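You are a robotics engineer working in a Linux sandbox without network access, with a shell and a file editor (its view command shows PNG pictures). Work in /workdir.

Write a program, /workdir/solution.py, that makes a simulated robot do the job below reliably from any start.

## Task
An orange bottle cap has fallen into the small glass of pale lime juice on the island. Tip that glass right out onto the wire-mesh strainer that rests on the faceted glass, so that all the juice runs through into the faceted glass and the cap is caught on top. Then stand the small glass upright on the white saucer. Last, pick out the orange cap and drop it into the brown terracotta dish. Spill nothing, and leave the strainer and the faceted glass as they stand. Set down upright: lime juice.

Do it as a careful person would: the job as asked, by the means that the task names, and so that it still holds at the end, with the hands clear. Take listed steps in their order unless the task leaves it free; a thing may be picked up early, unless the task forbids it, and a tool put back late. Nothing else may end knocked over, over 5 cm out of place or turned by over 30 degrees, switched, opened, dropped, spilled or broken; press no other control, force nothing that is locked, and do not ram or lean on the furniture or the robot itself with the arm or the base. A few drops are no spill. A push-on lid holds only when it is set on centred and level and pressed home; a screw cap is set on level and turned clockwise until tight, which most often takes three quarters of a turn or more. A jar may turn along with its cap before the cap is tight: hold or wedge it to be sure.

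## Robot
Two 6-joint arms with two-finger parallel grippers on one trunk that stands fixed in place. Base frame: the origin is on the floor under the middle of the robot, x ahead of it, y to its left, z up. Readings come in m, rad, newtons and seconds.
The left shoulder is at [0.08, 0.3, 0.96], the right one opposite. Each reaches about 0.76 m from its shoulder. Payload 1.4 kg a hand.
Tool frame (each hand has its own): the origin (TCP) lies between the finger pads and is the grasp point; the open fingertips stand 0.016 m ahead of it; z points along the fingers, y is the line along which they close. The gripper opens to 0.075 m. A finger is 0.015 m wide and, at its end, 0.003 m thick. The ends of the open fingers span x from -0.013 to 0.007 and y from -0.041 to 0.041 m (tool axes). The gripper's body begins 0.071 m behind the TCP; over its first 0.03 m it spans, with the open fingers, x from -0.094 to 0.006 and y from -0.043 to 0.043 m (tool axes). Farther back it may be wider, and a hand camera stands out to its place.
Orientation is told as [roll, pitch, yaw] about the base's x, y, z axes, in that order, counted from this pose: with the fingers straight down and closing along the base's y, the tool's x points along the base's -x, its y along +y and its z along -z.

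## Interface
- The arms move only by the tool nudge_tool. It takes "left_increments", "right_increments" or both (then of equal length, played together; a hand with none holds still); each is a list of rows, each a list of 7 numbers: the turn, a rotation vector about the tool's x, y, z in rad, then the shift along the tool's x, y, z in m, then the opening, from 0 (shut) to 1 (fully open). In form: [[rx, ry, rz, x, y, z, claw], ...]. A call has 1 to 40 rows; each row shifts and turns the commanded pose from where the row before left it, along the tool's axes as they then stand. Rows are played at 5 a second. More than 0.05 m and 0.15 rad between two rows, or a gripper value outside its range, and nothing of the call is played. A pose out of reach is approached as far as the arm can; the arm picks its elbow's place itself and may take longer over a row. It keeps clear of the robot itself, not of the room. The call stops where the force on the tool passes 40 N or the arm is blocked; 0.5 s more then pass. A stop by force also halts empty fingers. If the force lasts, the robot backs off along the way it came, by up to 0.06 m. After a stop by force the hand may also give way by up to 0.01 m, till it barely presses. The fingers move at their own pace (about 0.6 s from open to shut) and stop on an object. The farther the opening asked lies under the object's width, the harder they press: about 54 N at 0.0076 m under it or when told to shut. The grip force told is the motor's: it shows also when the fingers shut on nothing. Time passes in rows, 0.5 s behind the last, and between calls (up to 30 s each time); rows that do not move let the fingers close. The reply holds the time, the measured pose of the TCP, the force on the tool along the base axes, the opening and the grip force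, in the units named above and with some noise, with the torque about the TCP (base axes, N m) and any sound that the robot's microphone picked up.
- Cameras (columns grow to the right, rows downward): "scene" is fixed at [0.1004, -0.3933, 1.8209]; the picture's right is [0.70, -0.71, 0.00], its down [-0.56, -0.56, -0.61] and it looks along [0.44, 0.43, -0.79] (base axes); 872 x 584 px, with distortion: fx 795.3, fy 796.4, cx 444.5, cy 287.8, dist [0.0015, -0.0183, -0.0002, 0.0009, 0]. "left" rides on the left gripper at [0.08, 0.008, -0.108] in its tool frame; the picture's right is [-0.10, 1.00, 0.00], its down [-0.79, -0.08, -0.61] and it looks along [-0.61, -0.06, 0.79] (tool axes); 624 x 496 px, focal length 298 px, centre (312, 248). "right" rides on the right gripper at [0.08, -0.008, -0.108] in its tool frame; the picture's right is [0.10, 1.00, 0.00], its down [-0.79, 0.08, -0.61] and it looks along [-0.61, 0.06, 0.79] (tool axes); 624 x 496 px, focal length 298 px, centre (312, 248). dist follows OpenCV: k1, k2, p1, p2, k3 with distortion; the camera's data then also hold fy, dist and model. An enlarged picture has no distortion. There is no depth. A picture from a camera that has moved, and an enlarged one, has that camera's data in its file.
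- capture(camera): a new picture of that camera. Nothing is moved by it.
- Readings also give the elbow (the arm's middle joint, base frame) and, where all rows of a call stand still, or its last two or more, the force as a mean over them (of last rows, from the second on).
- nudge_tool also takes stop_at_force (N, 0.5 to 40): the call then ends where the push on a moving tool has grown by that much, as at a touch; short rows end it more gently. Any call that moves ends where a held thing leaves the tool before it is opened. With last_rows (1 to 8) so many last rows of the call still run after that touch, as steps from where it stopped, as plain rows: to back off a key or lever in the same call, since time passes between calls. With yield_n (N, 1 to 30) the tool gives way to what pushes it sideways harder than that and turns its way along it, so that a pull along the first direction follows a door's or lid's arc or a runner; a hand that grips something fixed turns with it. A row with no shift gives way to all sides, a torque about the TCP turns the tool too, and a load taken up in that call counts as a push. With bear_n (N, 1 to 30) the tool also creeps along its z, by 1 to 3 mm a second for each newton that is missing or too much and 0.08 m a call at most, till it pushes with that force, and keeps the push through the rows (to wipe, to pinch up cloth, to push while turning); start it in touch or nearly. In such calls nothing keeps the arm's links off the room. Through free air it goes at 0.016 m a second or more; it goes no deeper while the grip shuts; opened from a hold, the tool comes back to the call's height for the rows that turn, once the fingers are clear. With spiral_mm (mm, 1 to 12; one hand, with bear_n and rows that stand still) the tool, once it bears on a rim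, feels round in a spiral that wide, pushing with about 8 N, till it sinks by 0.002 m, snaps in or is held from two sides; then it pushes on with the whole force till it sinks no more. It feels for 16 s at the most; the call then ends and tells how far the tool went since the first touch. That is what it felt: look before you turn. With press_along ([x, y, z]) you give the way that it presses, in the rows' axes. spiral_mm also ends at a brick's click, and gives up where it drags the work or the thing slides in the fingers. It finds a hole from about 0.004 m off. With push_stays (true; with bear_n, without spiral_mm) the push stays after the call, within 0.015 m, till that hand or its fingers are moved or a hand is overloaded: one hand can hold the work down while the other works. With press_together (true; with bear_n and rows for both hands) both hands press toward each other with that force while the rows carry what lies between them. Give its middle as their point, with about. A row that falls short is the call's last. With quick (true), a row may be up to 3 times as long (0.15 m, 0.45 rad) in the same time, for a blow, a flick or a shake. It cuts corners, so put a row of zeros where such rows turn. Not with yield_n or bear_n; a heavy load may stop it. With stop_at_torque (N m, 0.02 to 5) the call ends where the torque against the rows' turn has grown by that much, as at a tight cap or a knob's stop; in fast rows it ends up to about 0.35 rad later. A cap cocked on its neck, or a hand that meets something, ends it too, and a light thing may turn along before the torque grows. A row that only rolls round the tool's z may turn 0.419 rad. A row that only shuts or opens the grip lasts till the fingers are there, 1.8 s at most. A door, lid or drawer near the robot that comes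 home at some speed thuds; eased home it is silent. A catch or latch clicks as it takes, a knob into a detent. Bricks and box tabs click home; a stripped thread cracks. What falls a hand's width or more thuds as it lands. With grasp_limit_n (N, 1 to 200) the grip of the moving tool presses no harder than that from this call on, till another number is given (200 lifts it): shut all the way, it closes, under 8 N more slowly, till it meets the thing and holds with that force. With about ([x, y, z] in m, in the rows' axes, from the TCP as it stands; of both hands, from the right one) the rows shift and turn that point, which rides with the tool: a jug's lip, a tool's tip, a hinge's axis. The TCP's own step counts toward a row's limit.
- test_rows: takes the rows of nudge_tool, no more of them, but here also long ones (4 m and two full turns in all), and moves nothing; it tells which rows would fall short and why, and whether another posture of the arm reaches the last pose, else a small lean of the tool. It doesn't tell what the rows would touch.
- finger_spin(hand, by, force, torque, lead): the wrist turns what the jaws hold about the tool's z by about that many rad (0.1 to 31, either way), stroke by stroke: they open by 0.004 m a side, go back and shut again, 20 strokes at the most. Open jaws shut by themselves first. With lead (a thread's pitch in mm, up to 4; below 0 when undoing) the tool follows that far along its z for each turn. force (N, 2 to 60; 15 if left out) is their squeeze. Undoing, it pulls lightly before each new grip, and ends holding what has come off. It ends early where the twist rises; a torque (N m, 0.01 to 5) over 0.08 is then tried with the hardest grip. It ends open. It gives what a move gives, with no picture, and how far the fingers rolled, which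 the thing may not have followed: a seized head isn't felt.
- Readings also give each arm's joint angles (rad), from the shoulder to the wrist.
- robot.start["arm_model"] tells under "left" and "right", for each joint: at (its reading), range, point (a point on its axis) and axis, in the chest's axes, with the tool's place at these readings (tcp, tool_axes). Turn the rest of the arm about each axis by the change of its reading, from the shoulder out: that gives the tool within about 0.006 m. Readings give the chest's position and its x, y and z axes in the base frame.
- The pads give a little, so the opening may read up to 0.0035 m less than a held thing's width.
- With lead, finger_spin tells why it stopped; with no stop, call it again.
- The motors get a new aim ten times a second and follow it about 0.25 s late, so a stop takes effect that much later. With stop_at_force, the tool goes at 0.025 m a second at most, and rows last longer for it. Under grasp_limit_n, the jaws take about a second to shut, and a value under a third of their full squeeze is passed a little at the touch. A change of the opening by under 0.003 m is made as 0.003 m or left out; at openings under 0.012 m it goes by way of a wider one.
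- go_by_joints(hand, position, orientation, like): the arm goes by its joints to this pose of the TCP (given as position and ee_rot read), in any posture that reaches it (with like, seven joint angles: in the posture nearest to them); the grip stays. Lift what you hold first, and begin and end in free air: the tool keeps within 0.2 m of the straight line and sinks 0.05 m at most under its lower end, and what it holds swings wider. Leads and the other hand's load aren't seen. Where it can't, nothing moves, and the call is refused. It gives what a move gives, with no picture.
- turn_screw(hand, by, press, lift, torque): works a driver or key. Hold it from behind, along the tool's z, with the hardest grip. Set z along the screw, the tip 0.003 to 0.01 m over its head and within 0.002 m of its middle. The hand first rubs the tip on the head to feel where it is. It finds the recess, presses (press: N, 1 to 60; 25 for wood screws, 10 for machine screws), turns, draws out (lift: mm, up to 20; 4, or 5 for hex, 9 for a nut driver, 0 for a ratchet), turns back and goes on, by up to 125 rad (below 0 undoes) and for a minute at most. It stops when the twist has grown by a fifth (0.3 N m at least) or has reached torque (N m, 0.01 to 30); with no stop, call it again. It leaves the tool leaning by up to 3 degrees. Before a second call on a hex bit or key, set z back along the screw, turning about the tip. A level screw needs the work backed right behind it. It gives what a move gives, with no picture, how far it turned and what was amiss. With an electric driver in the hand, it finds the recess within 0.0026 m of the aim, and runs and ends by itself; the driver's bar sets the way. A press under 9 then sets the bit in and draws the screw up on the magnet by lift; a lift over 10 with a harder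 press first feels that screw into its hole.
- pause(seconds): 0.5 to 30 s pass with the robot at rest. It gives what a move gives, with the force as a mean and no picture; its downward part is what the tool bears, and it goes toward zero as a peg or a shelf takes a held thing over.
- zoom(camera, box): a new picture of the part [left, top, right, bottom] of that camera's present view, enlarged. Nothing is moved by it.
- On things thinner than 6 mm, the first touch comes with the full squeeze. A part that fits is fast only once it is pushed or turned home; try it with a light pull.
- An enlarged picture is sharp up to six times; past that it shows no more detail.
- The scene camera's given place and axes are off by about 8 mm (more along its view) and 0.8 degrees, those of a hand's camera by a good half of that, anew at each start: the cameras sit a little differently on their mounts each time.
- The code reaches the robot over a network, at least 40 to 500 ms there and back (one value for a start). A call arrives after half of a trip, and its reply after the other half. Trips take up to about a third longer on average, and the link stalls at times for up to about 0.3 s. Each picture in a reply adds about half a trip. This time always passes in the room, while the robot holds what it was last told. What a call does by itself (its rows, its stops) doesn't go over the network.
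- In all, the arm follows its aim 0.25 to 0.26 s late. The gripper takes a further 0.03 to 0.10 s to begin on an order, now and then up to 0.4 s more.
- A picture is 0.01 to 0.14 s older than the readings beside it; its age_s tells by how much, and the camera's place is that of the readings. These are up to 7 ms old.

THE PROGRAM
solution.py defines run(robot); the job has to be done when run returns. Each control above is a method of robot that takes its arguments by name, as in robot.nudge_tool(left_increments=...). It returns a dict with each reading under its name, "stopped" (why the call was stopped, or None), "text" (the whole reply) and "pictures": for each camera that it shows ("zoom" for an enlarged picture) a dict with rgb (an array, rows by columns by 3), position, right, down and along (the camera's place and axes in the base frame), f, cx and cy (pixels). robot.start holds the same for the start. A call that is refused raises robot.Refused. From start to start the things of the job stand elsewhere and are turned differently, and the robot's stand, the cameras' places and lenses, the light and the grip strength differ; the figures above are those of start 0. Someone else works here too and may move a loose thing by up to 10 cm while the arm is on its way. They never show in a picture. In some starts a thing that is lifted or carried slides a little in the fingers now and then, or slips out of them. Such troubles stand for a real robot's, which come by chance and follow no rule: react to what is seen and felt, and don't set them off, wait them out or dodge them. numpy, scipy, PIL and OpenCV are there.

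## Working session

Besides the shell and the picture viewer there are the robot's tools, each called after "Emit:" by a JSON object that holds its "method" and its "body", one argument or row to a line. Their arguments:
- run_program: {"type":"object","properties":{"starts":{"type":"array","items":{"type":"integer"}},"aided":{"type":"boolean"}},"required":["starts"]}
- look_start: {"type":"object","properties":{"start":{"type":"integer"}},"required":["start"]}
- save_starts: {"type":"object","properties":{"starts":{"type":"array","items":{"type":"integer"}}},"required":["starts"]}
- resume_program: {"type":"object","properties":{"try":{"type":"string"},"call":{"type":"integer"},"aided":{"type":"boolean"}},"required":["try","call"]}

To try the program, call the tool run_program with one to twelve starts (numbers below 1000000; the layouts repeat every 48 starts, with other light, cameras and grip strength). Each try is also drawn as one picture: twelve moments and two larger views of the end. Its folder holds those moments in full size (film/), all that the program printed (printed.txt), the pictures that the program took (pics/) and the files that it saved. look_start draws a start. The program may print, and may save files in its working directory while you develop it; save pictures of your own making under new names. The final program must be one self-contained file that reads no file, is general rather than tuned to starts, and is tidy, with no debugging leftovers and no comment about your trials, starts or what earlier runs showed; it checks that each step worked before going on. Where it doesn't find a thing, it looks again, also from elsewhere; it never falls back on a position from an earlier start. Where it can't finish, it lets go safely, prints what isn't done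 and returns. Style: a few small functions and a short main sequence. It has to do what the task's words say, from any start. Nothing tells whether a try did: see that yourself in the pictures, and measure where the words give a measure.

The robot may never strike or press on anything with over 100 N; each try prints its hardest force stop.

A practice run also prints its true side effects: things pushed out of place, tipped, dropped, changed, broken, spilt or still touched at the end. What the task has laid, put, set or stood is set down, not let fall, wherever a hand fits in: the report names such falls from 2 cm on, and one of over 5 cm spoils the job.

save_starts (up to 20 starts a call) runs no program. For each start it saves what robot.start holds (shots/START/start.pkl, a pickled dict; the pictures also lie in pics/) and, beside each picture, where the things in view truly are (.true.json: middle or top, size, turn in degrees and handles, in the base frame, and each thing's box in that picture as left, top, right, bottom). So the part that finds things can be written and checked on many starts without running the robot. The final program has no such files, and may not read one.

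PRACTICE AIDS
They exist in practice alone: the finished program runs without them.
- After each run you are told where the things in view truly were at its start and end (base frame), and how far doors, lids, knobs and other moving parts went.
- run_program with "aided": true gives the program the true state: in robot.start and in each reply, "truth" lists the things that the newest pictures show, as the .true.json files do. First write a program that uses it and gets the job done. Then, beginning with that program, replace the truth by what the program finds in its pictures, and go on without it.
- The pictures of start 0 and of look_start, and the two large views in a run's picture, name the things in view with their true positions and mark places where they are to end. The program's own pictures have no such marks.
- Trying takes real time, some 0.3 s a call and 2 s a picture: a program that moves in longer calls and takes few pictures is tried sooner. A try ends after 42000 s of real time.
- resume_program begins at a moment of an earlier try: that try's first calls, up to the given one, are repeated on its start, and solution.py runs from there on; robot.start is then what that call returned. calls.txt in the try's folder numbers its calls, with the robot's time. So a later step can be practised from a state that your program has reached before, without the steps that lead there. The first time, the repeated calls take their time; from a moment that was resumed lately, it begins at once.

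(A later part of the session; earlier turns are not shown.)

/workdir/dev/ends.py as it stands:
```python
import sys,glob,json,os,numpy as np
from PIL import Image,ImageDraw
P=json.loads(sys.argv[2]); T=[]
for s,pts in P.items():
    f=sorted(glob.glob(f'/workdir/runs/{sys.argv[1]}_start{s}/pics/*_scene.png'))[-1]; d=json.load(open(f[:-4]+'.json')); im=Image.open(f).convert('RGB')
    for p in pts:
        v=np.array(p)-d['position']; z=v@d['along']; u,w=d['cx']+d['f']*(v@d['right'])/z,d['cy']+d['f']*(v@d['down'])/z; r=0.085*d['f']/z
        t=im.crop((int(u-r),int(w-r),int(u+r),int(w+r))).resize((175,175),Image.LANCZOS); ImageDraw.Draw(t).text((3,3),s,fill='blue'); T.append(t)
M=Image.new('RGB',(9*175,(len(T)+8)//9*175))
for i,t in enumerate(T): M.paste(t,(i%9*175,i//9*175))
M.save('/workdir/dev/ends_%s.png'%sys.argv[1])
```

```bash
cd /workdir/dev; python3 ends.py 092 '{"1199":[[0.6,-0.348,0.945],[0.524,-0.127,0.97],[0.545,0.114,0.933]],"1200":[[0.675,-0.229,0.945],[0.495,-0.098,0.97],[0.557,0.186,0.936]],"1201":[[0.719,-0.362,0.955],[0.601,-0.04,0.98],[0.645,0.131,0.943]],"1202":[[0.694,-0.176,0.95],[0.657,-0.013,0.98],[0.514,0.2,0.941]],"1203":[[0.666,-0.144,0.955],[0.493,-0.134,0.98],[0.559,0.127,0.944]],"1204":[[0.606,-0.334,0.96],[0.429,0.024,0.985],[0.437,0.164,0.946]],"1205":[[0.593,-0.352,0.955],[0.451,0.036,0.98],[0.451,0.223,0.943]],"1206":[[0.624,-0.426,0.96],[0.415,-0.159,0.985],[0.545,0.096,0.948]],"1207":[[0.682,-0.236,0.95],[0.571,-0.023,0.975],[0.615,0.172,0.939]],"1208":[[0.706,-0.24,0.945],[0.608,-0.048,0.975],[0.614,0.23,0.937]],"1209":[[0.702,-0.33,0.955],[0.564,-0.164,0.98],[0.633,0.253,0.942]],"1210":[[0.742,-0.224,0.96],[0.529,-0.035,0.985],[0.642,0.201,0.948]]}'; grep pause ../runs/092_start1203/calls.txt; cat ../runs/092*/printed.txt | grep -c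 "Not done"; cmp sol.py ../solution.py && echo same; grep -n "#" ../solution.py | grep -v -- "-----" | cut -c1-150
```

```text
63 131.0 s pause
98 191.2 s pause
127 248.9 s pause
0
same
81:# A finger from its tip to its root, in tool axes: z, the x of its sloping edge, its thickness.
86:# What the readings get wrong, and how large each part tends to be.
142:        self.heading = np.zeros(6)  # the way each joint was last driven, from -1 to 1
143:        self.slack = np.zeros(6)    # where each motor stands in its backlash, from -1 to 1
144:        self.lag = np.zeros(6)      # how far the joints have fallen behind their commands
231:# Each thing: its radius and height, those of its hollow's floor, the layer of a picture in which
232:# it stands out, and the points whose outline is looked for, counted from the middle of its top.
382:# Kinds of posture to look from: near and far, with the wrist straight, bent and rolled.
388:# A hold on the glass: the fingers' pitch, their height over its foot, and how far its middle lies ahead.
410:        self.edge = 0.0, X  # the island's top lies where point @ edge[1] > edge[0]
411:        self.spots = {}     # where each thing stands, with z = 0
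412:        self.handle = 0.0   # the bearing of the strainer's handle
413:        self.scene = None   # the latest view of the island with the glass standing and the hands away
414:        self.hold = None    # while the glass is held: the hold on it
415:        self.width = 0.0    # the opening at which the fingers took the glass
416:        self.loose = False  # the emptied glass has left the fingers and not been seen standing since
417:        self.cap = None     # while the cap is held: its middle and axis, in tool axes
418:        self.pickup = None  # the postures by which the held thing was taken
419:        self.misses = 0     # each miss or slip makes the next pinch on the cap a little deeper
772:# With the hand tipped up, the last hold sets the glass down foot first, and so reaches the farthest.
774:# Ways to pour, best first: the last tilt in degrees, the lip's height over the ring, and how far
775:# it stays short of the ring's middle.
778:RING_HEIGHT = 0.0315  # over the floor of the strainer
1000:CAP_LEAST = 0.012  # fingers that shut further than this do not hold the cap
1216:BELLY = 0.031  # the height at which the glass is widest
```

View /workdir/dev/ends_092.png

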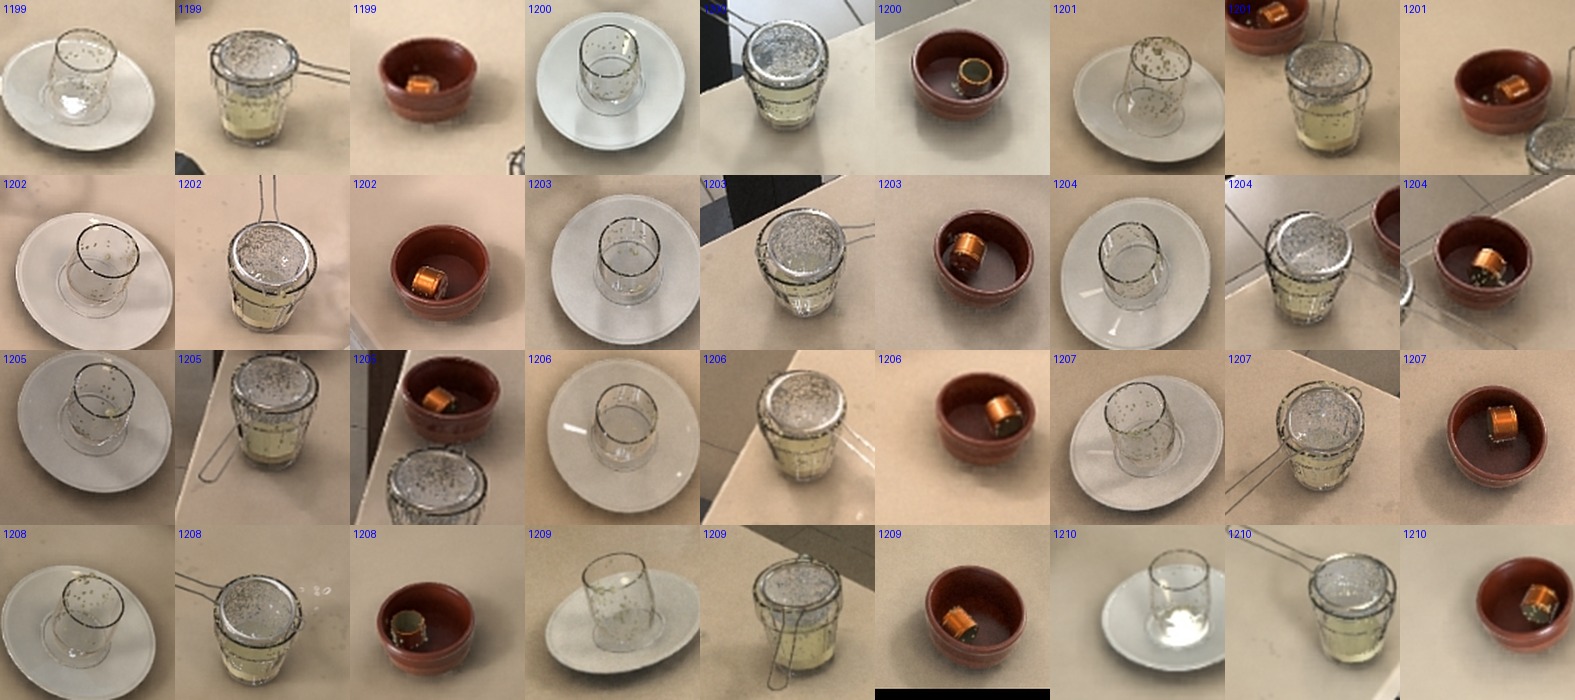

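View /workdir/runs/092_start1203/film.png

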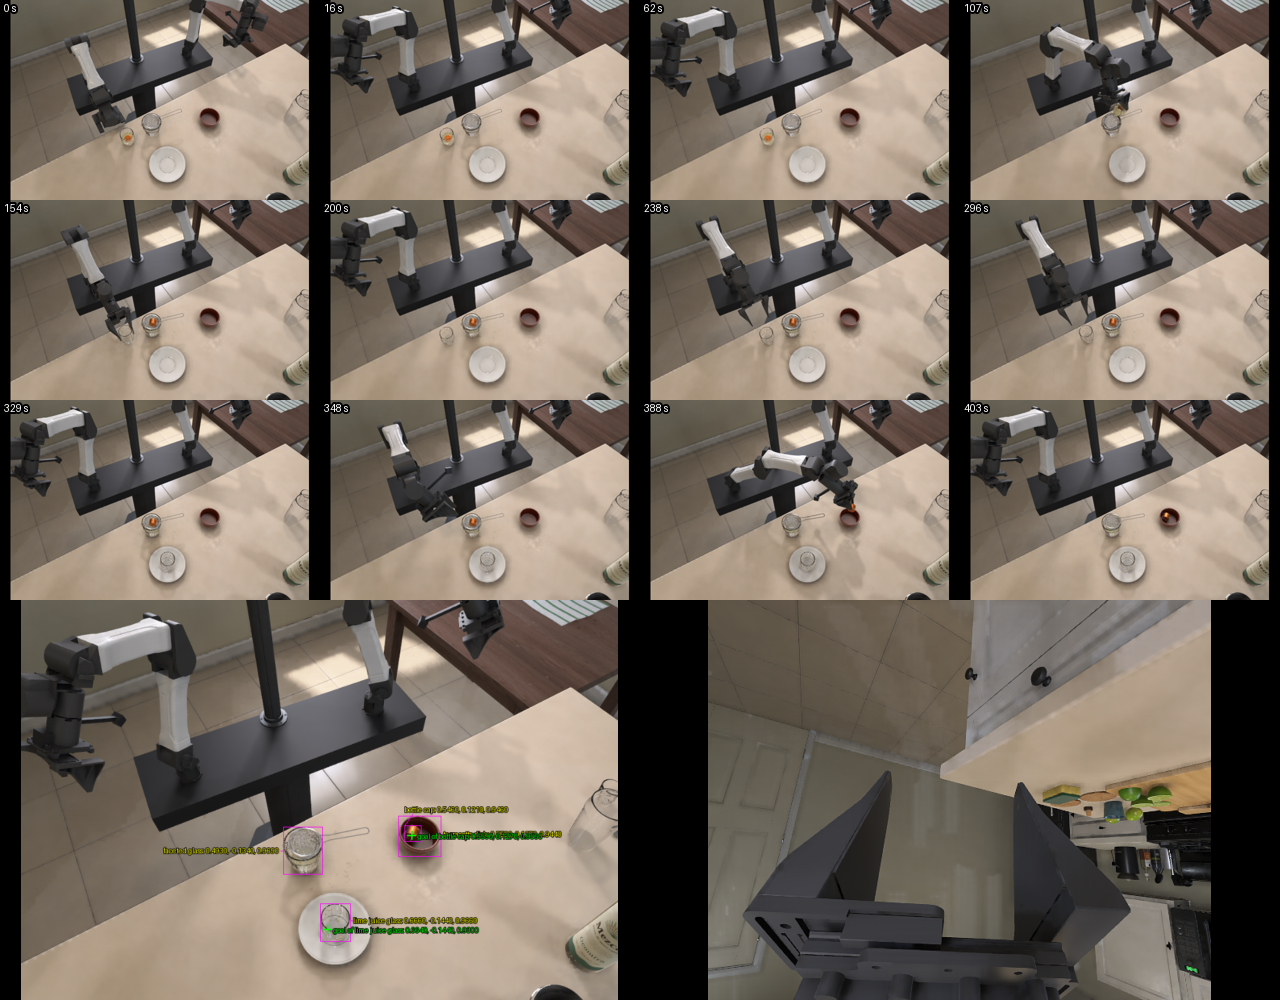

